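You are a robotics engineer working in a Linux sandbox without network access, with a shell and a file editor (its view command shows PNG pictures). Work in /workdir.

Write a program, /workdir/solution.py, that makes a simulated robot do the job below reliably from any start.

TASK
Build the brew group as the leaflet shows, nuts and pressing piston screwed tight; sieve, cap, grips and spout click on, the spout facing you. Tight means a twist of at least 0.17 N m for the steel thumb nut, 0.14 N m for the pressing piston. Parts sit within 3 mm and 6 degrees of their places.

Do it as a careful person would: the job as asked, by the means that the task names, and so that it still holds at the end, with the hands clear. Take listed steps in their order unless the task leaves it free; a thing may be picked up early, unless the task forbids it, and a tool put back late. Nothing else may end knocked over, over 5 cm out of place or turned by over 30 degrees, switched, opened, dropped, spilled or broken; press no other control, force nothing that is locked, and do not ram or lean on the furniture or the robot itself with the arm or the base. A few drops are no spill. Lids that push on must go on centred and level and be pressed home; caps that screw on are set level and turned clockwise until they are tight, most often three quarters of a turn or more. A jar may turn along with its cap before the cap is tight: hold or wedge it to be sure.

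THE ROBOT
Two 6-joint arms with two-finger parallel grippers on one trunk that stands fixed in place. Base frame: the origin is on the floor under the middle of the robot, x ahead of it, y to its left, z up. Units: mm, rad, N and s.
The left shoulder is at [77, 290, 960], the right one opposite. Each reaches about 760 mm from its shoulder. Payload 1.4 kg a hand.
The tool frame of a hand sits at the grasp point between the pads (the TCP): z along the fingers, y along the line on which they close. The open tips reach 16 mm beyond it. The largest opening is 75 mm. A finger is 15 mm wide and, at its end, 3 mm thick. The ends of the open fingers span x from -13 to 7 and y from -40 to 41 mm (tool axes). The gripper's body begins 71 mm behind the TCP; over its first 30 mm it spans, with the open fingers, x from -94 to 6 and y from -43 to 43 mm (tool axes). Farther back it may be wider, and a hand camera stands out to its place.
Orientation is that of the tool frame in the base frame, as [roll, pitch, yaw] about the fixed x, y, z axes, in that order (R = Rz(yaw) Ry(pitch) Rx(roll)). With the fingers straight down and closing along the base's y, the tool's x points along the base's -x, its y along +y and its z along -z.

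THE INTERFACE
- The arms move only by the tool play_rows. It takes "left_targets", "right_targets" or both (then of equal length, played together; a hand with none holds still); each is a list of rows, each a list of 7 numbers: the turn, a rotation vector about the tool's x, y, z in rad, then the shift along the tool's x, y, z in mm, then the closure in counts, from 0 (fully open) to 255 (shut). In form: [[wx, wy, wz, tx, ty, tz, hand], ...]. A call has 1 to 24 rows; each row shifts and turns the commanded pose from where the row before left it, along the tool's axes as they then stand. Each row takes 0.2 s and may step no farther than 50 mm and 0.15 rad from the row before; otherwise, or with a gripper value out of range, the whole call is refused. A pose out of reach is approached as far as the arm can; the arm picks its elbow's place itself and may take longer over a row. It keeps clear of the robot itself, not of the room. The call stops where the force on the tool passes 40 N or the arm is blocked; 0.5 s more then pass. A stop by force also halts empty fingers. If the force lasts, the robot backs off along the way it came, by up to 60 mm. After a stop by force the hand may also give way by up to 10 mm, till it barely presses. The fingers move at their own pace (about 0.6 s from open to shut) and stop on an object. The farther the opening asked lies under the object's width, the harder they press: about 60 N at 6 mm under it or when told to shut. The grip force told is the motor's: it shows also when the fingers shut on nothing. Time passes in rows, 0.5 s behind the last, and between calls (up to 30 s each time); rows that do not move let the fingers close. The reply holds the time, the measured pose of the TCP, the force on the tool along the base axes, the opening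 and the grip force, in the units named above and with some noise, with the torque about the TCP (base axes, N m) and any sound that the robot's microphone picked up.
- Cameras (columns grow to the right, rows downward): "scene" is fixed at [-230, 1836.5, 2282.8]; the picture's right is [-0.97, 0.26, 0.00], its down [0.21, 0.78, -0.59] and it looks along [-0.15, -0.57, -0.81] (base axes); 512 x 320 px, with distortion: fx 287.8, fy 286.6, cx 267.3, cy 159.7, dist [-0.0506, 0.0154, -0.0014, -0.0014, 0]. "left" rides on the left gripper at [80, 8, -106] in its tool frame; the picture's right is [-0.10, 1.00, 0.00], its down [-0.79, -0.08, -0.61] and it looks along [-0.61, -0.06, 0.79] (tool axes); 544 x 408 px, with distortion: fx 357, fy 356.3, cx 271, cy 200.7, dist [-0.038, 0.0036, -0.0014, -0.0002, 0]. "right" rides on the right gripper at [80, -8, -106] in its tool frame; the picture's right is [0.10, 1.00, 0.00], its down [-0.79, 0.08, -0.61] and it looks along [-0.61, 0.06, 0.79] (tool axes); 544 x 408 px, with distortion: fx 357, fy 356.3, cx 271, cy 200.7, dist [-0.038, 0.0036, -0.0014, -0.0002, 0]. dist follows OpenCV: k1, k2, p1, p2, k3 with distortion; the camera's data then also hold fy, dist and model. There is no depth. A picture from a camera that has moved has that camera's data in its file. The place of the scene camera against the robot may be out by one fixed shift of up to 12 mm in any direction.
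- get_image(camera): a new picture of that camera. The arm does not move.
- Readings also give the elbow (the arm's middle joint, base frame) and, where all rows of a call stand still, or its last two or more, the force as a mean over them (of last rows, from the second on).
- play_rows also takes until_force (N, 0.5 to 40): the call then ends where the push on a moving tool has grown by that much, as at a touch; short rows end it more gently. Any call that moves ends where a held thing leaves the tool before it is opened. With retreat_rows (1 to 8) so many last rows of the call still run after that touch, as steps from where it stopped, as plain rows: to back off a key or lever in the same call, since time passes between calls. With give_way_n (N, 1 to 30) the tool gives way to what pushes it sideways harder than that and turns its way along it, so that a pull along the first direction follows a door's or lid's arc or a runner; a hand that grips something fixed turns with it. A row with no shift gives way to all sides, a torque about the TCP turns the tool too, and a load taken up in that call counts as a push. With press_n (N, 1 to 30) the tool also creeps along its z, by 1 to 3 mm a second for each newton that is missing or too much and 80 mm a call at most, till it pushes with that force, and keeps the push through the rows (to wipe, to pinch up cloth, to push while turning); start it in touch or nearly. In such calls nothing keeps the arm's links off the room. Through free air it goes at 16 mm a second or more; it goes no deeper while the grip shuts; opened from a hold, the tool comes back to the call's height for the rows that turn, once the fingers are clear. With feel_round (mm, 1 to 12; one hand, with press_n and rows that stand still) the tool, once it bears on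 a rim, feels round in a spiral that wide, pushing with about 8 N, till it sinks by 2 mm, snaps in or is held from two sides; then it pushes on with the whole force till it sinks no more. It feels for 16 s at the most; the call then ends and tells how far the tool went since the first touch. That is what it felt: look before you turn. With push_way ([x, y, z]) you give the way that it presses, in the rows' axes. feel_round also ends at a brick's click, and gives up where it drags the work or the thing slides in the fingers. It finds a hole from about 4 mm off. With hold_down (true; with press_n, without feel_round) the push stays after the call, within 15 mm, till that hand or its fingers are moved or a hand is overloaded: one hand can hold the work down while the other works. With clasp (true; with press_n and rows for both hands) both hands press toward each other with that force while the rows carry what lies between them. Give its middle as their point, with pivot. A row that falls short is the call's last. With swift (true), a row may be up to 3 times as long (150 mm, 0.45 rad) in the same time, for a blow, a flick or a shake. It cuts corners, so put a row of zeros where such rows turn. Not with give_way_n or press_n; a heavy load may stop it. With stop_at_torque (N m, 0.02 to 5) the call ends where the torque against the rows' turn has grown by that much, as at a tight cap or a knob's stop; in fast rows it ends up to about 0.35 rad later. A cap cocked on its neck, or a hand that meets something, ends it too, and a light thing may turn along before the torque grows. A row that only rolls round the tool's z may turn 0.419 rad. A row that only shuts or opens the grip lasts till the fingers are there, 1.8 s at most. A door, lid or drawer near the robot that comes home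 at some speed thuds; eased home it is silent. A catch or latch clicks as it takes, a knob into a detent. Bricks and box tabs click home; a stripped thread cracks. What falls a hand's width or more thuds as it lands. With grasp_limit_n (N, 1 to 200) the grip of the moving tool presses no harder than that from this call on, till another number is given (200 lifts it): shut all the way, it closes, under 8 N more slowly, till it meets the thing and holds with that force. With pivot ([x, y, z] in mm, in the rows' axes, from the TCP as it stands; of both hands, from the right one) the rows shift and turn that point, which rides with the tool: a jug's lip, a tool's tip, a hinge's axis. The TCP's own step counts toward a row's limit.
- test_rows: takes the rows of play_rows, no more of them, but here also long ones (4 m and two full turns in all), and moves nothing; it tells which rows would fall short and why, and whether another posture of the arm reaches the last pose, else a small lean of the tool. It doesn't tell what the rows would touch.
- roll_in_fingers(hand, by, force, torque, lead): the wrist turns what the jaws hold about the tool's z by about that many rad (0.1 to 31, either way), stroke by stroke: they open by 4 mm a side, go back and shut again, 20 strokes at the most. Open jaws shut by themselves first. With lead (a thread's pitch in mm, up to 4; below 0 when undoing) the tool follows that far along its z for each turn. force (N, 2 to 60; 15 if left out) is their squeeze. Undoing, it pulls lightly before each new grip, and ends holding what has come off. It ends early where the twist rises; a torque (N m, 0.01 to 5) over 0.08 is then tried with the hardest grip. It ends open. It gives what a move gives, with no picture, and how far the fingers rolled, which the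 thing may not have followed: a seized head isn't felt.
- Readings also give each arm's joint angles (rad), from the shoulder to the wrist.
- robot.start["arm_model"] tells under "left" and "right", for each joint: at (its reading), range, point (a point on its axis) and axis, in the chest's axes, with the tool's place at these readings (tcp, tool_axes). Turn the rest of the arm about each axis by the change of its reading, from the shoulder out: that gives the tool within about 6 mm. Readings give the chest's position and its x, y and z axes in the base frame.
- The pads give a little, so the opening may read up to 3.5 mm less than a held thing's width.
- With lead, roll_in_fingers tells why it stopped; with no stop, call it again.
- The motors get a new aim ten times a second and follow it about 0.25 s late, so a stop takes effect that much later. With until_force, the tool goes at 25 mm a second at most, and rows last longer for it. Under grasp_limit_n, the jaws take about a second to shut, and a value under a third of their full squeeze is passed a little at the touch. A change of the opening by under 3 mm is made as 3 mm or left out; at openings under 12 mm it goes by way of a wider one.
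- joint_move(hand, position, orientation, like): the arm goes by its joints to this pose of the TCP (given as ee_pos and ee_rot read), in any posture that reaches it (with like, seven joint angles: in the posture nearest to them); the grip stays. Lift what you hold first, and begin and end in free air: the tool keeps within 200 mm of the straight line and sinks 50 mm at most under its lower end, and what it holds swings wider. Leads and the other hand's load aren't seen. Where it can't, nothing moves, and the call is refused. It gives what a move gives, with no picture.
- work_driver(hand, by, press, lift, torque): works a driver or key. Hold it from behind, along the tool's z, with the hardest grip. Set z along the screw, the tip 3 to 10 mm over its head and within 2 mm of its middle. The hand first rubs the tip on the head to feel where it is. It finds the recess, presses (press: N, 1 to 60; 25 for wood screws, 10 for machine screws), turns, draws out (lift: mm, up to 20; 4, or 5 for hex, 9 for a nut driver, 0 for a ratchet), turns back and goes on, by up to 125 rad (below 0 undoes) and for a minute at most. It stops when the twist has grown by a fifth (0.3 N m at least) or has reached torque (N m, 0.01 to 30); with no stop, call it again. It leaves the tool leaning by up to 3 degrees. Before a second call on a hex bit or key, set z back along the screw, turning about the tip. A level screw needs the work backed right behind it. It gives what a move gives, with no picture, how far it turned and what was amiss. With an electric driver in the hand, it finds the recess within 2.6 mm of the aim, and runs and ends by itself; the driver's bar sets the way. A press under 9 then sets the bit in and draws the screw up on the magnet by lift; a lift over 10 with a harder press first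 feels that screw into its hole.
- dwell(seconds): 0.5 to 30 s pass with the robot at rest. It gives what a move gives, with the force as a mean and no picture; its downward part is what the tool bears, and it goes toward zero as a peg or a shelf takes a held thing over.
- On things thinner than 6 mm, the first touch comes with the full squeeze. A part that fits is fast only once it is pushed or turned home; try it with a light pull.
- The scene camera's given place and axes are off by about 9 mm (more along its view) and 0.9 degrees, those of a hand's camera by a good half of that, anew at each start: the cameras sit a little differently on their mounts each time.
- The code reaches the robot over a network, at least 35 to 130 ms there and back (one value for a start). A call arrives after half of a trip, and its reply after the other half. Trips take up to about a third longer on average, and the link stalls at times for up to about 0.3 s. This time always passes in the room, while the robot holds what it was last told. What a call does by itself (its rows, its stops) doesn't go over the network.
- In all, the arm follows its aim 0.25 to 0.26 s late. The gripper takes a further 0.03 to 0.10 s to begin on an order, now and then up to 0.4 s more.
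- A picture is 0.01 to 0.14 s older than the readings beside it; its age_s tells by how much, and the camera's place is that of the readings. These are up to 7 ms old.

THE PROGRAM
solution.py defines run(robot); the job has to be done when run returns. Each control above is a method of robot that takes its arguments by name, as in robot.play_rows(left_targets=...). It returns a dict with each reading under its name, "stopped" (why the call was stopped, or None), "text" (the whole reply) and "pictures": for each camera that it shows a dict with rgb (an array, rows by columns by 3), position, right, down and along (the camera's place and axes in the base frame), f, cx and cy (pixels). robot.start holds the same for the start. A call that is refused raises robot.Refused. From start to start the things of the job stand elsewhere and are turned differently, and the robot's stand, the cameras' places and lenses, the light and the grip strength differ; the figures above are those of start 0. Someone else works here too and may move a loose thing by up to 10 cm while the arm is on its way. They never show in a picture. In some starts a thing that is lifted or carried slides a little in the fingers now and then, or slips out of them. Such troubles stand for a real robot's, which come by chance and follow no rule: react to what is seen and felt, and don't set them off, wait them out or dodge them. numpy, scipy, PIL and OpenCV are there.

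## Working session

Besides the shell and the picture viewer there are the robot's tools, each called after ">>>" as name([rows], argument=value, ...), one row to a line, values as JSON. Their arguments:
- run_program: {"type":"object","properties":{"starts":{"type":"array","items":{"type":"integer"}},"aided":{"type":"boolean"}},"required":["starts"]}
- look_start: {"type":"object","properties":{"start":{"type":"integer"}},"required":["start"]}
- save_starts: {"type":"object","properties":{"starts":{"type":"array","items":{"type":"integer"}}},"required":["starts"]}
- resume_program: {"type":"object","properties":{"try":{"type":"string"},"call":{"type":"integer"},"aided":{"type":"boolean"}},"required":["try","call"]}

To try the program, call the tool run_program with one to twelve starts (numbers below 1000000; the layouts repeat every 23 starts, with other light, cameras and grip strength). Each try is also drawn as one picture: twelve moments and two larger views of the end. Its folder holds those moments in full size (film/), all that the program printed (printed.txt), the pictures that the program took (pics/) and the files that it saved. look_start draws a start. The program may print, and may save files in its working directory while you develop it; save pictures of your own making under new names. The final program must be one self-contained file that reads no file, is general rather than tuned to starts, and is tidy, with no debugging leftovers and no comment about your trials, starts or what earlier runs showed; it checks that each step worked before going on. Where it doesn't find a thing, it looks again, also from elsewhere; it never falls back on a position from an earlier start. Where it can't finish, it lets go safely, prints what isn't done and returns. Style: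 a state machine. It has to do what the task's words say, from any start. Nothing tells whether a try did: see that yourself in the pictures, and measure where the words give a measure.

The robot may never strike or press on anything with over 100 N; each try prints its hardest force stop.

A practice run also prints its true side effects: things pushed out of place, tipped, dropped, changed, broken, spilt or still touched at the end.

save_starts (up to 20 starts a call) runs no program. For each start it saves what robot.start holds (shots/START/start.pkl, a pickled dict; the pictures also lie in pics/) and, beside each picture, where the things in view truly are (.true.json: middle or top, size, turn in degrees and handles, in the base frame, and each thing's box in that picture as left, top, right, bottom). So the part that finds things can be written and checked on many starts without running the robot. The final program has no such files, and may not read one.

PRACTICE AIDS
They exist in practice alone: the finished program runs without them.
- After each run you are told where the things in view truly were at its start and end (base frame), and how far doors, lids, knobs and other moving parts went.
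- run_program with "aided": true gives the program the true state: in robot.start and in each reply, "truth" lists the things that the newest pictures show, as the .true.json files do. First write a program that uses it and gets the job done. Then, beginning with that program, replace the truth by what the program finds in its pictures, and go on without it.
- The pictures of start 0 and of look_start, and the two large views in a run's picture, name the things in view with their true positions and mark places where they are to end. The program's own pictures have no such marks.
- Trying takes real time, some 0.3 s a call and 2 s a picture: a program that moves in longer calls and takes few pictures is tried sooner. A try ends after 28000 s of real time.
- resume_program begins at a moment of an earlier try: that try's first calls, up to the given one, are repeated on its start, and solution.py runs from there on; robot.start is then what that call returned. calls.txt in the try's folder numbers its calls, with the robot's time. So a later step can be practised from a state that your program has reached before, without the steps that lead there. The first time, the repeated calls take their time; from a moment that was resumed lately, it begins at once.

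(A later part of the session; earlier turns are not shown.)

```bash
cd /workdir && sed -n 272,342p src/m_worker.py; cat src/k_grasp.py
```

```text
        for side in (1, -1):
            way = pulls(self.base.T, goal, side, room)
            for part in (way, way[:1]):
                if found := rod_grasp(self.arms, self.bench, self.base, side, part):
                    options.append((base_error(part[-1][1], goal, room) + found[0], side, part, *found[1:]))
                    break
        if not options:
            raise Trouble("no hold on the base")
        _, side, way, arm, tool = min(options, key=first)
        self.park(self.body.other(arm))
        self.travel(arm, arm.joints_for(tool @ shift(z=-LIFT)), 36)
        self.body.line(arm, tool)
        self.body.grip(arm, 0)
        for pull, _ in way if 4 < arm.width < 10 else ():
            self.move_build(dragged(self.base.T, side, self.haul(arm, pull)))
        self.body.rest(arm)
        self.body.line(arm, arm.tool @ shift(z=-LIFT), width=36)

    def haul(self, arm, pull):
        """Pulls ever harder until the hand has come most of a way. Gives the way it came."""
        start, force, moved = arm.tool, 0.7 * self.drag_force, np.zeros(3)
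        for attempt in range(4):
            shares = np.r_[0, 0, np.linspace(0, 1, int(np.linalg.norm(pull - moved) / 5) + 2), np.ones(4)]
            efforts = np.r_[0.33, 0.67, np.ones(len(shares) - 4), 0.5, 0]
            path = [arm.joints_for(pose(moved + share * (pull - moved)) @ start) for share in shares]
            forces = np.outer(efforts, force * unit(pull - moved) + 10 * Z)
            self.body.play(arm, [aim + arm.pushing(q, push) for aim, q, push in zip(arm.lead(path), path, forces)])
            moved = (arm.tool - start)[:3, 3] * [1, 1, 0]
            left = (pull - moved) @ unit(pull)
            force = self.drag_force = np.clip(force + 0.12 * left + (left > 0.6 * np.linalg.norm(pull)), 1, 16)
            trace('  haul', arm.hand, pull, moved, force)
            if left < 2 + 0.15 * np.linalg.norm(pull):
                break
        return moved

    # -- taking and putting down

    def last_look(self, arm, thing):
        """A part's likeness from just over it, and how far off the arm reckons it. The things round it tell the height."""
        shot, tool = self.body.look(arm), Link(arm.tool, sigmas(1.0, 0.05))
        near = [other for other in self.bench.things + self.bench.boards
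                if other is not thing and np.linalg.norm(other.middle - thing.middle) < 150 + other.solid.radius]
        spreads = np.outer([3] + [1] * len(near), sigmas((0.5, 0.5, 0.05), (0.02, 0.02, 0.3)))
        items = [Shown(one.solid, [Link(pose(one.middle), spread), Link(pose(-one.middle) @ one.T)])
                 for one, spread in zip([thing, *near], spreads)]
        view = shot.view(items, tool)
        fit([view], (10, 9, 7, 5, 4, 3, 2, 1.5), 160)
        trace_views([view], items[0])
        seen = arm.tool @ inv(tool.T) @ chained(items[0].links)
        return likeness(thing.kind, shot, view, items[0])[0], apply(seen, thing.solid.middle) - thing.middle

    def take(self, thing, move):
        """Picks a part up. Tells whether it was there."""
        arm, body, misses = move.arm, self.body, min(len(thing.misses), 3)
        thing.misses.append(move)
        self.park(body.other(arm))
        self.travel(arm, arm.joints_for(shift(z=LIFT) @ move.pick), move.opening)
        score, miss = self.last_look(arm, thing)
        trace('  take', thing.kind, arm.hand, score, miss)
        if score < 0.25 - 0.04 * misses or np.linalg.norm(miss) > 8 + misses:
            return False
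        tool = pose(miss) @ move.pick
        body.line(arm, shift(z=16) @ tool)
        if np.linalg.norm((arm.tool - tool)[:2, 3]) > (move.opening - move.grasp.width) / 5:
            body.correct(arm, shift(z=14) @ tool)
        if not self.close_on(thing, move, tool):
            return False
        body.line(arm, shift(z=LIFT) @ arm.tool)
        thing.T, thing.misses = arm.tool @ arm.in_hand, []
        return True

# ---------------------------------------------------------------- grasps

HOLDS = {  # where the fingers may close on a part: point, direction, width, how far the tips reach past, and a cost
    "ejector piston": [((0, 0, 41.5), X, 29.5, 3.5, 0), ((0, 0, 31.6), X, 37.6, 6, 0.3)],
    "locking pin": [((0, 0, 53), X, 13.9, 2, 0), ((0, 0, 50), X, 13.9, -0.5, 0.4), ((0, 0, 30.1), Z, 60.2, 3, 2),
                    ((0, 0, 31), X, 8.8, 2, 2)],
    "piston ring": [((s * 16.6, 0, 5), X, 5.8, 0.9, 0) for s in (1, -1)],
    "sieve": [((0, 0, 4), X, 37.8, 3.5, 0), ((0, 0, 4), X, 37.8, 2, 0.5)],
    "cylinder": [((0, 0, 41), Y, 52, 7, 0), ((0, 0, 26), Y, 47.1, 6, 0.7)],
    "spring": [((0, 0, 50), X, 13.4, 6, 0), ((0, 0, 42), X, 13.4, 4, 0.5)],
    "side frame": [((0, 0, 94), Y, 51.8, 10, 0.3), ((0, 0, 80), Y, 51.8, 1.5, 1)] + [((0, y, 96), X, 5.8, 4, 0) for y in (-19, 19)],
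    "head plate": [((x, 0, 6.5), Y, 57.5, 4, abs(x) / 40) for x in (0, -25, 25, -50, 50)]
    + [((s * 45.8, 0, 5.5), X, 60.4, 1.5, 1.8) for s in (1, -1)] + [((s * 45, 0, 7), X, 62, 2, 3) for s in (1, -1)],
    "thumb nut": [((0, 0, 10), X, 24.6, 4, 0)],
    "pressing piston": [((0, 0, 52), X, 27.8, 7, 0), ((0, 0, 27.7), X, 46, 6, 1.5)],
    "plunger": [((0, 0, 26), X, 11.8, 4, 0), ((0, 0, 22), X, 11.8, 3, 0.5), ((0, 0, 15), Z, 30, 3, 2)],
    "cap": [((0, 0, 8), X, 23.9, 5, 0)],
    "spout": [((0, 0, 10), X, 15.8, 6, 0), ((0, -12, 14.1), Y, 39.8, 2.5, 1)],
    "grip": [((0, 0, 7.3), Y, 30, 4, 0), ((0, 0, 7.3), X, 14, 4, 0.3)],
}
NO_WAY = 12  # the cost of a pose from which a part cannot go straight to its seat
Grasp = collections.namedtuple("Grasp", "T width cost")
Move = collections.namedtuple("Move", "cost arm grasp pick opening goal")


@functools.cache
def grasps(kind):
    """The tool poses, in a part's frame, that hold it with nothing but the pads touching."""
    found, tilts = [], np.arange(-180, 180, 6 if kind == "locking pin" else 10) * DEG
    for point, axis, width, depth, cost in HOLDS[kind]:
        down = X if axis[2] else -Z
        for sign, tilt in itertools.product((1, -1) if kind in NOT_ROUND or axis[2] else (1,), tilts):
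            T = pose(point, np.c_[np.cross(sign * axis, down), sign * axis, down]) @ turn(Y, tilt) @ shift(0.2 * depth - 1, 0, depth - TIP)
            cloud = apply(inv(T), SOLIDS[kind].cloud)
            margin = np.where(abs(cloud[:, 1]) > width / 2 + 1.2, 1.8, -0.4)
            fingers = min((FINGERS["left", s].distance(cloud - s * width / 2 * Y) - margin).min() for s in (1, -1))
            if fingers > 0 and cloud[cloud[:, 0] < 110, 2].min() > -56:
                found.append(Grasp(T, width, cost))
    return found


def alike(kind, T):
    """All the poses in which a part lies just as it does at T."""
    if kind not in NOT_ROUND:
        T = T @ turn(Z, np.arctan2(T[2, 1], T[2, 0]) + np.pi / 2)
    poses = T @ symmetries(kind)
    if kind in EITHER_WAY_UP:
        poses = np.concatenate([poses, poses @ shift(z=2 * SOLIDS[kind].middle[2]) @ turn(X, np.pi)])
    return poses


def steady_rests(kind, now):
    """The rests to lay a part down in, none worse than its present one, each in the ways that differ to the fingers."""
    found = []
    for rest in rests(kind):
        rolls = kind not in NOT_ROUND and abs(rest[2, 2]) < 0.99
        steady = sum(falls_back(kind, rest, turn(axis, 7 * DEG) @ rest) for axis in (X, Y, -X, -Y)) >= 3
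        if (steady or rolls) and lean_of(kind, rest) < lean_of(kind, now) + 20 * DEG:
            found += list(alike(kind, rest)[::1 if kind in NOT_ROUND else 12 if rolls else 24])
    return found


def strain(arm, tools, way, elbow=STEADY_ELBOW):
    """How awkward tool poses are for an arm that also has to get away from them along a way; inf where it cannot."""
    costs, downward = np.full(tools.shape[:-2], np.inf), (tools[..., 2, 2] < 0) & (abs(tools[..., 2, 1]) < 0.5)
    tools = tools[downward]
    postures = arm.rough_joints(tools)
    spare = np.minimum(arm.leeway(postures, elbow), arm.leeway(arm.rough_joints(pose(way) @ tools), elbow) + 0.03)
    lowest = (tools[:, 2, :3] @ HAND_CORNERS.T).min(1) + tools[:, 2, 3]
    cost = (3 * (0.25 - spare).clip(0) + 0.08 * postures[:, 5] ** 2 + 0.3 * postures[:, 4] ** 2
            + 0.6 * np.arccos(-tools[:, 2, 2].clip(-1, 1)) ** 2 + 3 * tools[:, 2, 1] ** 2)
    costs[downward] = np.where((spare > 0.08) & (lowest > TABLE + 4), cost, np.inf)
    return costs


def tightness(space, tool, way, width):
    """The least clearance along a straight way from a tool pose."""
    least = AMPLE
    for share in np.linspace(0, 1, int(np.linalg.norm(way) / 18) + 2):
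        least = min(least, space.clearance(space.arm.rough_joints(pose(share * way) @ tool), width))
        if least < 0:
            break
    return least


def cheapest(costs, surcharge, limit=np.inf, most=40):
    """The least cost and its index, where a surcharge that takes time to reckon is added as needed."""
    best = limit, None
    for k in np.argsort(costs)[:most]:
        if costs[k] < best[0] - 0.05:
            best = min(best, (costs[k] + surcharge(k), k), key=first)
    return best if best[1] is not None else (np.inf, None)


def askew(tools, yaw, roll):
    """Tool poses that are turned about their fingertips: round the vertical, and so that one finger is the higher."""
    turned = turn(Z, yaw * DEG) @ tools @ turn(X, roll * DEG)
    turned[..., :3, 3] = tools[..., :3, 3] + PAD[2, 3] * (tools - turned)[..., :3, 2]
    return turned


class Picks:
    """The ways to pick a part up as it lies. Bold ones are askew, at full stretch, close by things or cut short by a board's edge."""

    def __init__(self, spaces, grasps_, thing, bold=False):
        self.spaces, self.grasps, self.cloud = {arm: copy.copy(space) for arm, space in spaces.items()}, grasps_, thing.cloud
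        for space in self.spaces.values():
            space.graze, space.margin, space.give = (9, 1.5, 3) if bold else (4, 4, 0)
        yaws = (0, -12, 12, -25, 25, -38, 38)[:1 if not bold else 3 if thing.solid.radius > 35 else 7]
        twists = list(itertools.product(yaws, (0, -12, 12) if bold else (0,)))
        square = alike(thing.kind, thing.T) @ np.array([grasp.T for grasp in grasps_])[:, None]
        self.tools = np.concatenate([askew(square, *twist) for twist in twists], 1)
        own = np.add.outer([grasp.cost for grasp in grasps_], np.abs(twists).sum(1).repeat(square.shape[1]) / 20)
        own += sum(np.linalg.norm((self.tools - move.pick)[..., :3, :3], axis=(2, 3)) < 0.6 for move in thing.misses[1:])
        elbow = STRAIGHT_ELBOW if bold else STEADY_ELBOW
        self.strain = {arm: own if arm.held else strain(arm, self.tools, LIFT * Z, elbow) + own for arm in spaces}
        self.best = functools.cache(self.best)

    def opening(self, arm, tool, width):
        """A surcharge for a tight spot, and how wide to open the fingers there."""
        best, space = (np.inf, 0), self.spaces[arm]
        if arm.held:
            return 0, width
        shut = min(space.finger_gap(tool, width + 2 * spare, space.points) for spare in (0, 3))
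        for spare in (10, 6, 3.5) + (14,) * bool(space.give) if shut > 0.5 else ():
            opening = min(width + 2 * spare, WIDEST)
            gap = min(tightness(space, tool, LIFT * Z, opening), 2 * space.finger_gap(tool, opening, self.cloud) - space.give)
            cost = 0.05 * max(5 + space.give - gap, 0) ** 2 + 0.1 * max(5 - shut, 0) + 0.08 * abs(10 - spare)
            cost += 0.3 * space.sunk(tool, opening)
            best = min(best, (cost if gap > 0.5 else np.inf, opening))
            if gap > 4 + space.give or gap < -8:
                break
        return best

    def best(self, arm, g):
        return cheapest(self.strain[arm][g], lambda k: self.opening(arm, self.tools[g, k], self.grasps[g].width)[0], most=60)

    def move(self, cost, arm, g, goal):
        tool = self.tools[g, self.best(arm, g)[1]]
        return Move(cost, arm, self.grasps[g], tool, self.opening(arm, tool, self.grasps[g].width)[1], goal)


class Handling:
    """The ways in which the arms can take one part and bring it to its seat, or to a better place on the bench."""

    def __init__(self, arms, bench, thing, step, seat):
        """A part in hand keeps its grasp."""
        self.bench, self.thing, self.kind, self.grasps = bench, thing, thing.kind, grasps(thing.kind)
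        if holders := [arm for arm in arms if arm.held is thing]:
            arms, self.grasps = holders, [Grasp(inv(arm.in_hand), arm.width + 1, 0) for arm in holders]
        self.holds = np.array([grasp.T for grasp in self.grasps])[:, None]
        self.spaces = {arm: Space(arm, bench, thing) for arm in arms}
        self.pairs = list(itertools.product(arms, range(len(self.grasps))))
        self.way_in = (step.depth + 22 - 12 * seat[2, 2]) * seat[:3, 2]
        self.places = seat @ shift(z=0 if step.torque else step.proud) @ symmetries(self.kind) @ self.holds
        tilt = np.arccos(-self.places[..., 2, 2].clip(-1, 1))
        self.place_strain = {arm: strain(arm, self.places, self.way_in) + step.fuss * tilt ** 2 for arm in arms}
        for costs in self.place_strain.values() if step.torque else ():  # room for the first quarter turn
            costs += sum(np.roll(costs - costs.min(1, keepdims=True, initial=99), k, 1).clip(0, 0.6) for k in (2, 4, 6))
        self.place, self.picks = functools.cache(self.place), Picks(self.spaces, self.grasps, thing)

    def place(self, arm, g):
        def surcharge(k):
            for raised in (0, 3):
                tool, width = shift(z=raised) @ self.places[g, k], self.grasps[g].width
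                gap = min(tightness(self.spaces[arm], tool, self.way_in, width + spare) for spare in (0, 2 * LET_GO))
                if gap > 0.5:
                    return 0.2 * max(6 - gap, 0) + raised
            return np.inf
        return cheapest(self.place_strain[arm][g], surcharge)

    def to_seat(self, T=None):
        """The best move straight to the seat, as the part lies or from another pose, or None. Its goal is counted from the seat."""
        picks = self.picks if T is None else Picks(self.spaces, self.grasps, Thing(self.kind, T))
        least = np.array([picks.strain[arm][g].min() + self.place_strain[arm][g].min() for arm, g in self.pairs])

        def surcharge(k):
            cost = self.place(*self.pairs[k])[0]
            return cost + picks.best(*self.pairs[k])[0] - least[k] if np.isfinite(cost) else cost

        cost, k = cheapest(least, surcharge, most=80)
        return None if k is None else picks.move(cost, *self.pairs[k], symmetries(self.kind)[self.place(*self.pairs[k])[1]])

    def free_spots(self, allowed):
        """Level places with room round them: some handy for each arm, and one between them."""
        bench, radius = self.bench, self.thing.solid.radius
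        taken = np.zeros(PLAN.shape[:2], bool)
        taken[cells_of(next(iter(self.spaces.values())).points)] = True
        ground = bench.ground(PLAN)
        level = np.maximum(depth_in(ground > TABLE), depth_in(ground == TABLE))
        room = np.minimum(depth_in(~taken), bench.room - 10) - radius
        worth = np.where(allowed & (level > radius + 8) & (room > 12), 5 * room.clip(None, 50), -np.inf)
        for anchor in ((430, 290), (430, -270), (400, 0), (360, 330), (360, -300)):
            cell = np.unravel_index((worth - np.linalg.norm(PLAN[..., :2] - anchor, axis=2)).argmax(), worth.shape)
            if np.isfinite(worth[cell]):
                yield np.r_[PLAN[cell][:2], ground[cell]]
            worth[np.linalg.norm(PLAN - PLAN[cell], axis=2) < 60] = -np.inf

    def prospects(self, poses):
        """What it would cost to bring the part to its seat from each of the poses; where it cannot be, how it leans."""
        tools = np.array([alike(self.kind, T) for T in poses])[:, None] @ self.holds
        own = np.array([grasp.cost for grasp in self.grasps])
        costs = [strain(arm, tools, LIFT * Z).min(2) + own + [self.place(arm, g)[0] for g in range(len(own))]
                 for arm in self.spaces]
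        return np.minimum(np.min(costs, (0, 2)), NO_WAY + 4 * lean_of(self.kind, poses[0]))

    def to_bench(self, allowed=True, bold=False, limit=np.inf):
        """The best move to a place on the bench, or None. A part may be let go tilted where it drops into its rest."""
        picks = Picks(self.spaces, self.grasps, self.thing, True) if bold else self.picks
        options, extremes, onward = [], self.thing.solid.extremes, {}
        for spot, rest in itertools.product(self.free_spots(allowed), steady_rests(self.kind, self.thing.T)):
            poses = np.array([standing(*spot, yaw) @ rest for yaw in np.arange(0, 360, 20) * DEG])
            rested = poses[:1] if self.kind not in NOT_ROUND and abs(rest[2, 2]) > 0.99 else poses
            after = np.resize(self.prospects(rested), len(poses))
            for arm, g in self.pairs:
                least, axis = picks.strain[arm][g].min() + 0.5 * lean_of(self.kind, rest), (rest @ self.grasps[g].T)[:3, 1]
                for tilt in (0, -10, 10, -20, 20, -30, 30) if np.isfinite(least) and abs(axis[2]) < 0.5 else ():
                    tipped = turn(unit(axis * [1, 1, 0]), tilt * DEG) @ rest
                    if tilt == 0 or falls_back(self.kind, rest, turn(unit(axis * [1, 1, 0]), 1.4 * tilt * DEG) @ rest):
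                        goals = poses @ inv(rest) @ shift(z=-apply(tipped, extremes)[:, 2].min()) @ tipped
                        costs = least + after + strain(arm, goals @ self.grasps[g].T, LIFT * Z) + abs(tilt) / 60
                        options += [(costs[k], arm, g, goals[k], rested[k % len(rested)], after[k])
                                    for k in np.argsort(costs)[:5] if costs[k] < limit]

        def surcharge(k):
            _, arm, g, goal, T, prospect = options[k]
            extra = picks.best(arm, g)[0] - picks.strain[arm][g].min()
            if np.isfinite(extra):
                gap = tightness(self.picks.spaces[arm], goal @ self.grasps[g].T, LIFT * Z, min(self.grasps[g].width + 16, WIDEST))
                extra += 0.2 * max(6 - gap, 0) if gap > 0.5 else np.inf
            if np.isfinite(extra) and prospect < NO_WAY:
                if T.tobytes() not in onward:
                    onward[T.tobytes()] = move.cost if (move := self.to_seat(T)) else NO_WAY + 4 * lean_of(self.kind, T)
                extra += onward[T.tobytes()] - prospect
            return extra

        cost, k = cheapest(np.array([option[0] for option in options]), surcharge, limit, None)
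        return None if k is None else picks.move(cost, *options[k][1:4])

    def detour(self, allowed=True, limit=np.inf):
        """A move to the bench for less than a limit, or None; a bold one only where it saves much."""
        move = self.to_bench(allowed, False, limit)
        limit = move.cost if move else limit
        return limit > 7 and self.to_bench(allowed, True, limit - 2.5) or move

    def next_move(self):
        """The best move, or None, and whether it goes straight to the seat."""
        direct = self.to_seat()
        detour = None if direct and direct.cost < 3.3 else self.detour(limit=direct.cost - 1 if direct else np.inf)
        return detour or direct, bool(direct and not detour)

    def anyhow(self):
        """The easiest move that lays a held part on the bench, however it then comes to lie."""
        (arm, _), extremes = self.pairs[0], apply(inv(self.grasps[0].T), self.thing.solid.extremes)
        options = itertools.product(self.free_spots(True), range(-90, 91, 30), (-20, 0, 20, 40))
        tools = [hand_pose(spot, heading * DEG, pitch * DEG) for spot, heading, pitch in options]
        tools = np.array([shift(z=max(TIP, -(extremes @ T[2, :3]).min())) @ T for T in tools])
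        goals = tools @ inv(self.grasps[0].T)
        costs = strain(arm, tools, LIFT * Z) + [lean_of(self.kind, T) for T in goals]
        return Move(costs.min(), arm, self.grasps[0], None, None, goals[costs.argmin()])
```

```bash
cd /workdir && cat src/i_find.py; cat src/z_dev.py; cat src/c3_steps.py
```

```text
# ---------------------------------------------------------------- finding things

LYING_FLAT, LYING_ANYHOW = sigmas((5, 5, 0.1), (0.1, 0.1, 12)), sigmas((5, 5, 2), (8, 8, 12))
FOUND = 0.42  # the likeness from which a match counts
NEARBY = np.array([(x, y, 0) for x in range(-8, 9) for y in range(-8, 9) if np.hypot(x, y) < 8.5])
JOLTS = RANDOM.uniform(-6, 6, (400, 3))
IN_HOLDER, TUMBLED = sigmas((2, 2, 0.1), 1), sigmas(5, 14)


def painted(kind, points):
    """Which points of a part bear its telling colour."""
    return points[:, 2] > (31 if kind == "locking pin" else -1)


@functools.cache
def probes(kind, count=48):
    """Points spread evenly over a part's coloured faces."""
    cloud = SOLIDS[kind].cloud[painted(kind, SOLIDS[kind].cloud)]
    chosen, gaps = [], np.linalg.norm(cloud - cloud.mean(0), axis=1) + 1000
    for _ in range(count):
        chosen.append(cloud[gaps.argmax()])
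        gaps = np.minimum(gaps, np.linalg.norm(cloud - chosen[-1], axis=1))
    return np.array(chosen)


def colour_bits(kind):
    return sum(1 << list(COLOURS).index(name) for name in PAINT[kind])


def lean_of(kind, T):
    lean = angle_between(T[:3, 2], Z)
    return min(lean, np.pi - lean) if kind in EITHER_WAY_UP else lean


def likeness(kind, shot, view, item):
    """How well a picture bears out a fitted part (0 to 1), and the number of edge points that tell."""
    edges = view.edges(item, 200)
    if len(edges[0]) < 10:
        return 0.0, 0
    _, pixels, normals = view.traced(item, edges)
    miss, clear = shot.picture.nearest_edges(pixels, normals, 2)
    on_edge = np.average(clear * np.exp(-(miss / 1.2) ** 2), weights=np.where(edges[3], 1, 0.4))
    rim = edges[3] & painted(kind, edges[0])
    if kind == "thumb nut":  # its flank mirrors what lies round it
        rim &= (edges[0] - item.solid.middle) @ chained(item.links)[2, :3] > 2.5
    eye = apply(inv(chained(item.links)), chained(view.camera)[:3, 3])
    beside = edges[0] + 1.5 * edges[2]
    rim[rim] = ~item.solid.hides((2 * beside - eye)[rim], eye)
    inside, outside = shot.colours_at([pixels - 2 * normals, pixels + 2.5 * normals], PAINT[kind])
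    return (on_edge + ((inside - outside) * rim).sum() / (rim.sum() + 3)) / 2, len(pixels)


def mean_likeness(kind, item, shots, views):
    """The likeness of a part at the build. There the colour tells nothing of bright metal, and little of a grip in the hand's shade."""
    def mean(measures):
        scores, counts = np.transpose(measures)
        return scores @ counts / (counts.sum() + 3)

    by_edges = mean([view.support(item, False) for view in views])
    if "light" in PAINT[kind]:
        return by_edges
    with_colour = mean([likeness(kind, shot, view, item) for shot, view in zip(shots, views)])
    return min(by_edges, 2 * with_colour - 0.2) if kind == "grip" else with_colour


def best_move(item, views, moves):
    """Of some small moves of an item, the one that lays it best on the edges of the pictures; and its score."""
    middle, scores, count = apply(chained(item.links), item.solid.middle), np.zeros(len(moves)), 10
    for view in views:
        edges = view.edges(item, 90)
        if len(edges[0]) > 5:
            _, pixels, normals = view.traced(item, edges)
            places = view.picture.project(apply(inv(chained(view.camera)), middle + np.r_[moves, [0 * Z]]))
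            field = view.picture.sample((places[:-1] - places[-1])[:, None] + pixels, view.picture.field(1.2))
            scores, count = scores + field.reshape(len(moves), -1) @ doubled(normals).ravel(), count + len(pixels)
    return scores.max() / count, moves[scores.argmax()]


def fit_anew(kind, item, shots, views, spread):
    """Fits the second link of an item again from the best of many starts, all else held. Tells whether that was clearly better."""
    anchor, link, *rest = item.links
    trial = Shown(item.solid, [Link(anchor.T), link, *rest])
    alone = [View(view.picture, [Link(chained(view.camera))], [trial] + view.in_front_of(item)) for view in views]
    best, starts = (mean_likeness(kind, item, shots, views) + 0.04, None), []
    turns = [RANDOM.choice([0.3, 1]) * RANDOM.uniform(-2, 2, 3) * spread[3:] for _ in range(8 if best[0] > 0.55 else 40)]
    swivels = [angle * DEG * Z for angle in range(0, 360, 6) if kind == "spout" and not rest]
    rolls = [angle * DEG * chained(rest)[:3, 1] for angle in (0, -15, 15, 90, 180, 270)[:6 if rest else 3] if kind == "grip"]
    for vector in rolls or turns + swivels:
        trial.links[1] = Link(link.prior @ pose(R=rot(vector)))
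        score, move = best_move(trial, alone, (RANDOM.uniform(-2, 2, (500, 3)) * spread[:3]) @ (anchor.T @ link.prior)[:3, :3].T)
        starts.append((score, pose(move @ anchor.T[:3, :3]) @ trial.links[1].T))
    for _, T in heapq.nlargest(len(rolls) or 2 + len(starts) // 10, starts, first):
        trial.links[1] = Link(T, 4 * inv(link.information))
        fit(alone, (5, 4, 3, 2, 1.5), 120)
        best = max(best, (mean_likeness(kind, trial, shots, alone), trial.links[1].T), key=first)
    if best[1] is not None:
        trace('  anew', kind, best[0], offset(link.T, best[1]) * [1, 1, 1, 57, 57, 57])
        link.T = link.prior = best[1]
    return best[1] is not None


def fit_thing(kind, T, shots, others, spread, reaches=(6, 5, 4, 3, 2, 1.5), riders=()):
    """Fits a part near a pose to some pictures, with the things that ride on it. Gives its likeness and pose."""
    middle, things = apply(T, SOLIDS[kind].middle), [Thing(kind, np.eye(4)), *riders]
    place = Link(pose(middle), spread)
    items = [Shown(thing.solid, [place, Link(pose(-middle) @ T @ thing.T)]) for thing in things]
    views = [shot.view(items + shot.screens(others, middle, SOLIDS[kind].radius), Link(shot.tool, sigmas(0.25, 0.02)))
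             for shot in shots]
    fit(views, reaches, 160)
    scores, counts, distances = np.transpose([(*likeness(thing.kind, shot, view, item), np.linalg.norm(shot.camera[:3, 3] - middle))
                                              for shot, view in zip(shots, views) for thing, item in zip(things, items)])
    counts *= (300 / distances) ** 2
    return scores @ counts / (counts.sum() + 10), chained(items[0].links)


def fit_by_colour(kind, T, shots):
    """Draws a large part from afar onto the outline of its colour."""
    item = Shown(SOLIDS[kind], [Link(pose(T[:3, 3]), LYING_FLAT), Link(pose(R=T[:3, :3]))])
    views = [shot.view([item]) for shot in shots]
    for shot, view in zip(shots, views):
        view.picture = ColourPicture(shot, PAINT[kind], {"table", "wood"} - {*PAINT[kind]})
    fit(views, (30, 30, 20, 20, 12, 12, 7), 160)
    return chained(item.links)


def label_contrast(T, shots):
    """How much print the pictures show where the base, in this pose, has its label."""
    points = apply(T, list(itertools.product(np.arange(-80, -12.0), (-55, -53, -51, -49), [10.4])))
    contrasts = []
    for shot in shots:
        seen = (shot.at(points, shot.free) > 0) & ~shot.view([Thing("base", T).shown()]).hidden(points)
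        if seen.mean() > 0.4:
            grey = shot.at(points[seen], shot.picture.smooth).mean(1)
            contrasts.append(np.ptp(np.percentile(grey, (20, 80))) / grey.mean())
    return np.median(contrasts) if contrasts else 0.1


def refit_base(T, shots, others, riders):
    """Likeness and pose of the base near a pose."""
    starts = [fit_by_colour("base", T, shots), *[T @ turn(Z, yaw * DEG) for yaw in (0, -9, 9)]]
    return max((fit_thing("base", T, shots, others, LYING_FLAT, (12, 9, 7, 5, 3, 2, 1.5), riders) for T in starts), key=first)


class Search:
    """Looks for things in a set of pictures: by their colours first, then by their edges."""

    def __init__(self, bench, shots, known):
        self.bench, self.shots, self.known, self.votes = bench, shots, [], {}
        self.ours = {shot: shot.free & ~on_plan(bench.foreign, shot.floor_points(4)).repeat(4, 0).repeat(4, 1) for shot in shots}
        self.taken = {shot: np.zeros(shot.free.shape, np.uint16) for shot in shots}
        for thing in known:
            self.add(thing)

    def add(self, thing):
        """Marks where a known thing, with its colours, covers the pictures."""
        self.known.append(thing)
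        for shot in self.shots:
            self.taken[shot][shot.covered_by(thing)] |= colour_bits(thing.kind)

    def seek(self, kind):
        """Notes for each pixel how much it speaks for a kind of part, and how much it tells at all."""
        for shot, ours in self.ours.items():
            colour = sum(shot.palette[name] for name in PAINT[kind]) * ours * (self.taken[shot] & colour_bits(kind) == 0)
            self.votes[shot] = np.dstack([colour, np.maximum(colour, ours * np.uint8(np.where(self.taken[shot], 50, 255)))])

    def evidence(self, points, shots):
        """The share of the pictures that show the colour sought at each point."""
        votes = sum(np.float32(shot.at(points, self.votes[shot])) for shot in shots)
        return votes[..., 0] / (votes[..., 1] + 75)

    def best_shots(self, point, radius, most=4):
        """Near and clear views of a place from different sides; none unless there are two."""
        points = point + 0.5 * radius * np.array(list(itertools.product((-1, 0, 1), (-1, 0, 1), [0])))
        ways = np.array([shot.camera[:3, 3] - point for shot in self.shots])
        worth = np.array([shot.at(points, self.votes[shot])[:, 1].mean() / 255 for shot in self.shots]) / np.linalg.norm(ways, axis=1)
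        chosen = []
        while len(chosen) < most and worth.max() > 1 / 1500:
            chosen.append(worth.argmax())
            worth *= (0.5 + np.linalg.norm(unit(ways) - unit(ways[chosen[-1]]), axis=1)).clip(0, 1)
            worth[chosen] = 0
        return [self.shots[k] for k in chosen if len(chosen) > 1]

    def spots(self, kind, count, near, within, height):
        """Where the colour of a part is densest, up to a height."""
        solid, ground = SOLIDS[kind], self.bench.ground(PLAN)[..., None] - TABLE
        levels = [self.evidence(PLAN + (ground + z) * Z, self.shots) for z in np.arange(7, np.clip(height, 8, 60), 13)]
        density = cv2.GaussianBlur(sum(np.power(levels, 3)), (0, 0), np.median(solid.half) / 1.5 / CELL)
        density[self.bench.foreign | ~IN_REACH | (np.linalg.norm(PLAN[..., :2] - near[:2], axis=2) > within)] = 0
        for _ in range(count):
            peak = np.unravel_index(density.argmax(), density.shape)
            if density[peak] > 0.015:
                yield PLAN[peak] + ground[peak] * Z
            density[np.linalg.norm(PLAN - PLAN[peak], axis=2) < solid.radius + 10] = 0

    def best_cover(self, kind, T, reach, yaws, shots):
        """Of the poses round T, the one that covers most of the colour sought."""
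        points = apply(T, probes(kind))
        centre, span = points.mean(0), np.linspace(-reach, reach, 5)
        moves = np.array([shift(x, y) @ pose(centre) for x in span for y in span])[:, None]
        moves = (moves @ np.array([turn(Z, yaw * DEG) @ pose(-centre) for yaw in yaws])).reshape(-1, 4, 4)
        cover = (self.evidence(points @ moves[:, :3, :3].transpose(0, 2, 1) + moves[:, None, :3, 3], shots) ** 2).mean(1)
        return cover.max(), moves[cover.argmax()] @ T

    def guesses(self, kind, spot, shots):
        """The likeliest poses near a spot, over all the ways that a part can lie."""
        radius, found = SOLIDS[kind].radius, []
        around = spot + radius * np.array(list(itertools.product(*[np.linspace(-0.6, 0.6, 9)] * 2, [0])))
        levels = np.arange(self.bench.ground(around).min(), 757, 7.7) if self.bench.uneven(around) else spot[2:]
        for rest in rests(kind):
            yaws = np.arange(0, 360 / len(symmetries(kind)) if abs(rest[2, 2]) > 0.99 else 360, 15)
            centred = pose((spot - apply(rest, probes(kind)).mean(0)) * [1, 1, 0]) @ rest
            for sector, level in itertools.product(np.array_split(yaws, -(-len(yaws) // 12)), levels):
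                _, T = self.best_cover(kind, shift(z=level) @ centred, 3 + radius / 4, sector, shots)
                cover, T = self.best_cover(kind, T, 1 + radius / 12, (-5, 0, 5), shots)
                found.append((cover * (1 - 0.06 * lean_of(kind, T)), T))
        found.sort(key=first, reverse=True)
        return [T for cover, T in found[:6] if cover > max(0.06, 0.75 * found[0][0])]

    def fitted(self, kind, T, shots):
        """A guess fitted as it lies flat, or as it leans where there is something to lean on."""
        reaches = (6, 5, 4, 3, 2, 1.5)
        if SOLIDS[kind].radius > 50:
            T, reaches = fit_by_colour(kind, T, shots), (9, 7) + reaches
        else:
            thing = Thing(kind, T)
            views = [shot.view(shot.screens(self.known, thing.middle, thing.solid.radius)) for shot in shots]
            T, reaches = pose(best_move(thing.shown(), views, NEARBY)[1]) @ T, reaches[1:]
        score, T = fit_thing(kind, T, shots, self.known, LYING_FLAT, reaches)
        points = apply(T, SOLIDS[kind].cloud)
        if kind != "base" and self.bench.uneven(points):
            aside = [0 * X, 5 * X, -5 * X, 5 * Y, -5 * Y] if SOLIDS[kind].radius > 50 else [0 * X]
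            starts = [T] + [self.bench.dropped(kind, pose(move) @ T) for move in aside]
            leaning = max((fit_thing(kind, T, shots, self.known, LYING_ANYHOW, (6, 6) + reaches) for T in starts), key=first)
            score, T = leaning if leaning[0] > score + 0.03 else (score, T)
        elif abs(points[:, 2].min() - self.bench.ground(points).min()) > 4:
            score -= 0.3
        return score - 0.03 * lean_of(kind, T) * (kind != "locking pin"), T

    def tumbled(self, kind, spot, shots):
        """Fits from the best of many poses near a spot, for a part that may lie anyhow and on anything."""
        radius, starts = SOLIDS[kind].radius, []
        views = [shot.view(shot.screens(self.known, spot, radius)) for shot in shots]
        for k, rest in zip(range(300), itertools.cycle(rests(kind))):
            T = turn(Z, RANDOM.uniform(0, 2 * np.pi)) @ pose(R=rot(RANDOM.normal(0, 0.3, 3) * (k >= 130))) @ rest
            T = pose((spot - apply(T, probes(kind)).mean(0)) * [1, 1, 0]) @ T
            cloud = apply(T, SOLIDS[kind].extremes)
            T = shift(z=spot[2] - cloud[:, 2].min() + RANDOM.uniform(-8 * (spot[2] > TABLE), 12) * (k >= 130)) @ T
            _, T = self.best_cover(kind, T, 3 + radius / 3, [0], shots)
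            score, move = best_move(Thing(kind, T).shown(), views, JOLTS if k >= 130 else NEARBY)
            starts.append((score * self.evidence(apply(T, probes(kind)) + move, shots).mean(), pose(move) @ T))
        for _, T in heapq.nlargest(6, starts, first):
            score, T = fit_thing(kind, T, shots, self.known, TUMBLED, (7, 6, 5, 4, 3, 2, 1.5))
            cloud = apply(T, SOLIDS[kind].cloud)
            height = (cloud[:, 2] - self.bench.ground(cloud)).min()
            gaps = [thing.solid.distance(apply(inv(thing.T), cloud[::4])).min() for thing in self.known]
            yield score - 0.05 - 0.3 * (abs(min(height, *gaps)) > 4), T

    def find(self, kind, near=np.zeros(3), within=2000, hint=None):
        """The likeness and pose of the best match for a part: in its holder, near a hint, at rest, or else tumbled."""
        self.seek(kind)
        solid, best = SOLIDS[kind], (0.0, None)
        for T in self.bench.racked(kind):
            middle = apply(T, solid.middle)
            shots = self.best_shots(middle, solid.radius)
            vacant = all(np.linalg.norm(thing.middle - middle) > 15 for thing in self.known)
            if shots and vacant and np.linalg.norm((middle - near)[:2]) < within:
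                score, T = fit_thing(kind, T, shots, self.known, IN_HOLDER)
                best = max(best, (score + 0.15, T), key=first)
        if hint is not None and best[0] < 0.55 and (shots := self.best_shots(apply(hint, solid.middle), solid.radius)):
            best = max(best, self.fitted(kind, hint, shots), key=first)
        for thorough, count, height, enough in ((False, 7, 2 * solid.half[2], 0.55), (True, 3, 2 * solid.radius + 12, FOUND)):
            for spot in self.spots(kind, count, near, within, height) if best[0] < enough else ():
                if best[0] < enough + 0.05 and (shots := self.best_shots(spot + solid.radius / 3 * Z, solid.radius)):
                    fits = self.tumbled(kind, spot, shots) if thorough else [self.fitted(kind, T, shots) for T in self.guesses(kind, spot, shots)]
                    fits = list(fits); trace('     ', kind, spot, len(shots), [(round(s, 2), round(lean_of(kind, T) / DEG)) for s, T in fits], level=2)
                    best = max([best, *fits], key=first)
        return self.side_up(*best) if kind == "grip" and best[0] > 0.25 else best

    def side_up(self, score, T):
        """Tells which side of a grip is up: all four give much the same outline."""
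        middle = SOLIDS["grip"].middle
        shots = self.best_shots(apply(T, middle), SOLIDS["grip"].radius)
        rolled = [T @ pose(middle) @ turn(Y, angle * DEG) @ pose(-middle) for angle in range(0, 360, 90) if shots]
        fits = [fit_thing("grip", start, shots, self.known, sigmas(2, 4), (4, 3, 2, 1.5)) for start in rolled]
        worth = [found[0] - 0.02 * (found[1][2, 2] < -0.5) for found in fits]
        return max([score, *worth]), fits[np.argmax(worth)][1] if fits and np.argmax(worth) else T


# development hooks (stripped by the build)
import pickle, sys, time, os, json, traceback
VERBOSE = 1
np.set_printoptions(legacy='1.25')
class DEV: limit = 1500; calls = 0; truth = []; pics = 0; stop = None; time = 0; seen = collections.Counter(); most = 4; skip = True; peek = False; cant = False
def trace(*a, level=1):
    if level <= VERBOSE: print('%4d' % DEV.calls, *[np.round(x, 2 if np.abs(x).max() < 1 else 1).tolist() if isinstance(x, (np.ndarray, float, np.floating)) or isinstance(x, list) and x and isinstance(x[0], np.ndarray) else x for x in a], flush=True)
def trace_call(arm, r):
    extra = [l for l in r['text'].split('\n') if l and not l.startswith(('left_', 'right_', 'time', 'chest', 'left joints', 'right joints'))]
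    if extra or r['stopped']: trace('   !', arm.hand, r['time'], r['stopped'], str(extra)[:330])
def trace_motion(arm, r, aims):
    with open('motion.pkl', 'ab') as f: pickle.dump((DEV.calls, arm.hand, arm.q, arm.aim, np.array(aims), read_joints(arm.hand, r), bool(arm.held), [x.name for x in traceback.extract_stack()[-7:-2]], r[arm.hand + '_contact_force'], r[arm.hand + '_ft_torque'], r[arm.hand + '_gripper_width']), f)
def true_of(kind, middle):
    c = [t for t in DEV.truth if KIND.get(t['name'], t['name']) == kind]
    if not c: return 'no truth'
    t = min(c, key=lambda t: np.linalg.norm(middle - t['centre'])); return f"off {(middle - t['centre']).round(1).tolist()} true yaw {t['yaw']} tilt {t['tilt']}"
def true_in(base, thing):
    if not DEV.truth: return ''
    b = [t for t in DEV.truth if t['name'] == 'brew group base'][0]; c = [t for t in DEV.truth if KIND.get(t['name'], t['name']) == thing.kind]
    if not c: return 'no truth'
    t = min(c, key=lambda t: np.linalg.norm(thing.middle - t['centre']))
    return f"mine {apply(inv(base.T), thing.middle).round(1).tolist()} true {apply(inv(standing(*b['centre'][:2], 740, b['yaw'] * DEG)), t['centre']).round(1).tolist()} tilt {t['tilt']} z {t['foot_top_z']}"
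def trace_thing(kind, score, T, shots=()):
    if T is None: return trace('  found', kind, 'NONE')
    th = Thing(kind, T); trace('  found', kind, score, th.middle.round(), 'yaw', round(yaw_of(T) / DEG), 'lean', round(lean_of(kind, T) / DEG), true_of(kind, th.middle))
    if shots: it = th.shown(); trace_views([s.view([it]) for s in shots], it)
def trace_views(views, item):
    try: sheet([overlay(v, crop=item, pad=45, size=420, text=str(DEV.calls)) for v in views], len(views), 'v%04d.jpg' % DEV.calls)
    except Exception as e: trace('no overlay', e)
def trace_move(m, direct):
    DEV.cant = m is None
    trace('  plan', 'NONE' if m is None else f"{'seat' if direct else 'bench'} {m.cost:.1f} {m.arm.hand} pick{angle_between(m.pick[:3,2],-Z)/DEG:.0f} put{angle_between((m.goal@m.grasp.T)[:3,2],-Z)/DEG:.0f} w{m.grasp.width:.0f}+{m.opening-m.grasp.width:.0f} {m.goal[:3,3].round()}")
class Halt(BaseException): pass
def trace_state(job):
    if job.state == 'choose' and hasattr(job, 'after_survey'): job.steps = job.after_survey; del job.after_survey
    b = job.worker.body; robot, reading = b.robot, b.reading; b.robot = None; b.reading = {k: v for k, v in reading.items() if k != 'pictures'}
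    blob = pickle.dumps(job); b.robot = robot
    import zlib; open('ck%04d.pkl' % DEV.calls, 'wb').write(zlib.compress(blob, 1))
    DEV.seen[job.state, len(job.steps)] += 1
    if DEV.skip and job.state == 'choose' and job.visits['insert'] >= 9: trace('SKIP'); job.done()
    if DEV.skip and DEV.cant:
        DEV.cant = False; trace('SKIP')
        if job.steps[0].kind == 'head plate': raise Halt()
        job.state = job.done()
    if DEV.stop and DEV.stop(job) or DEV.seen[job.state, len(job.steps)] > (7 if job.state == 'recover' else 3 if job.state == 'search' else 13): raise Halt()
class Counted:
    def __init__(self, robot): self._r = robot
    def __getattr__(self, name):
        f = getattr(self._r, name)
        if not callable(f) or name == 'Refused': return f
        def call(**kw):
            if time.time() - DEV.t0 > DEV.limit or os.path.exists('halt'): raise Halt()
            r = f(**kw); DEV.calls += 1; DEV.time = r.get('time', DEV.time)
            if name == 'get_image':
                DEV.pics += 1; new = r.get('truth') or []
                for t in new:
                    old = [o for o in DEV.truth if o['name'] == t['name'] and not any(o is n for n in new)]
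                    twin = t['name'] in ('long spring', 'side frame', 'steel thumb nut', 'release grip')
                    DEV.truth = [o for o in DEV.truth if not (any(o is x for x in old) and (not twin or np.linalg.norm(np.subtract(o['centre'], t['centre'])) < 25))] + [t]
            return r
        return call
def dev_run(robot, stop=None, hook=None, steps=None):
    sys.stdout = open('out.txt', 'w', buffering=1); DEV.t0 = time.time(); DEV.stop = stop
    import types, zlib; m = sys.modules.setdefault(Job.__module__, types.ModuleType('x'))
    for k, v in list(globals().items()):
        if isinstance(v, type) and not hasattr(m, k): setattr(m, k, v)
    Thing.__getstate__ = lambda s: {k: v for k, v in s.__dict__.items() if k != 'solid'}
    Thing.__setstate__ = lambda s, d: s.__dict__.update({'misses': [], **d}, solid=SOLIDS[d['kind']])
    if robot.start.get('time', 1) > 0:
        run, call = open('/workdir/resume.txt').read().split(); DEV.calls = int(call)
        job = pickle.loads(zlib.decompress(open('/workdir/runs/%s/ck%04d.pkl' % (run, DEV.calls), 'rb').read())); job.worker.body.robot = Counted(robot)
        for a in job.worker.arms: a.__dict__.setdefault('bias', np.zeros(6))
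        job.worker.built = {t: min((s for s in STEPS if s.kind == o.kind), key=lambda s: np.abs(s.seat - o.seat).sum()) for t, o in job.worker.built.items()}
        if steps: job.steps = steps(int(os.getcwd().split('start')[-1]))
        job.steps = [min((s for s in STEPS if s.kind == o.kind), key=lambda s: np.abs(s.seat - o.seat).sum()) for o in job.steps]
    else:
        job = Job(Counted(robot))
        if steps: job.after_survey = steps(int(os.getcwd().split('start')[-1]))
    try: (hook or Job.run)(job)
    except Halt: pass
    except Exception: traceback.print_exc(file=sys.stdout)
# ---------------------------------------------------------------- the leaflet's steps

class Step:
    """A part, its seat on the base, how deep it goes in, and how it is made fast.

    The fuss tells how much a tilted hand hinders the fitting. Some parts are still proud of their seats when let go.
    """

    def __init__(self, kind, seat, depth, fuss=1.0, press=0, proud=0.0, torque=0.0):
        self.kind, self.seat, self.depth, self.fuss = kind, seat, depth, fuss
        self.press, self.proud, self.torque = press, proud, torque
        self.askew = (1.2 if kind in ("cylinder", "side frame", "head plate") else 2.5) * DEG


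STEPS = [
    Step("ejector piston", shift(z=15), 24.3),
    Step("locking pin", pose(PIN_HOLE + 30.2 * Y) @ turn(X, np.pi / 2), 29.5),
    Step("piston ring", shift(z=48.9), 11.1, fuss=3, proud=8.5),
    Step("sieve", shift(z=55.5), 4.5, press=22),
    Step("cylinder", shift(z=41), 98),
    *[Step("spring", shift(s * ROD_X, 0, 61), 78) for s in (1, -1)],
    *[Step("side frame", shift(s * FRAME_X, 0, 14.9), 22.2, fuss=2) for s in (1, -1)],
    Step("head plate", shift(z=120.8), 18.2),
    *[Step("thumb nut", shift(s * ROD_X, 0, 127.2), 11.8, fuss=3, proud=7.5, torque=0.17) for s in (-1, 1)],
    Step("pressing piston", shift(z=105.2), 24, fuss=3, proud=5, torque=0.14),
    Step("plunger", shift(z=145.2), 19.6, fuss=0.5),
    Step("cap", shift(z=165.2), 10, fuss=2, press=22),
    Step("spout", shift(z=180.1), 8.9, fuss=2, press=22),
    *[Step("grip", shift(s * TAB_X, 0, 127.2), 7.5, fuss=3, press=22) for s in (-1, 1)],
]
HOSTS = {"piston ring": "ejector piston", "sieve": "ejector piston", "pressing piston": "head plate",
         "plunger": "pressing piston", "cap": "plunger", "spout": "cap", "grip": "head plate"}
LIFT = 45.0  # how far the hand comes straight down on a part, and lifts it
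LET_GO = 3.5  # how far each finger opens to let go at a seat
```

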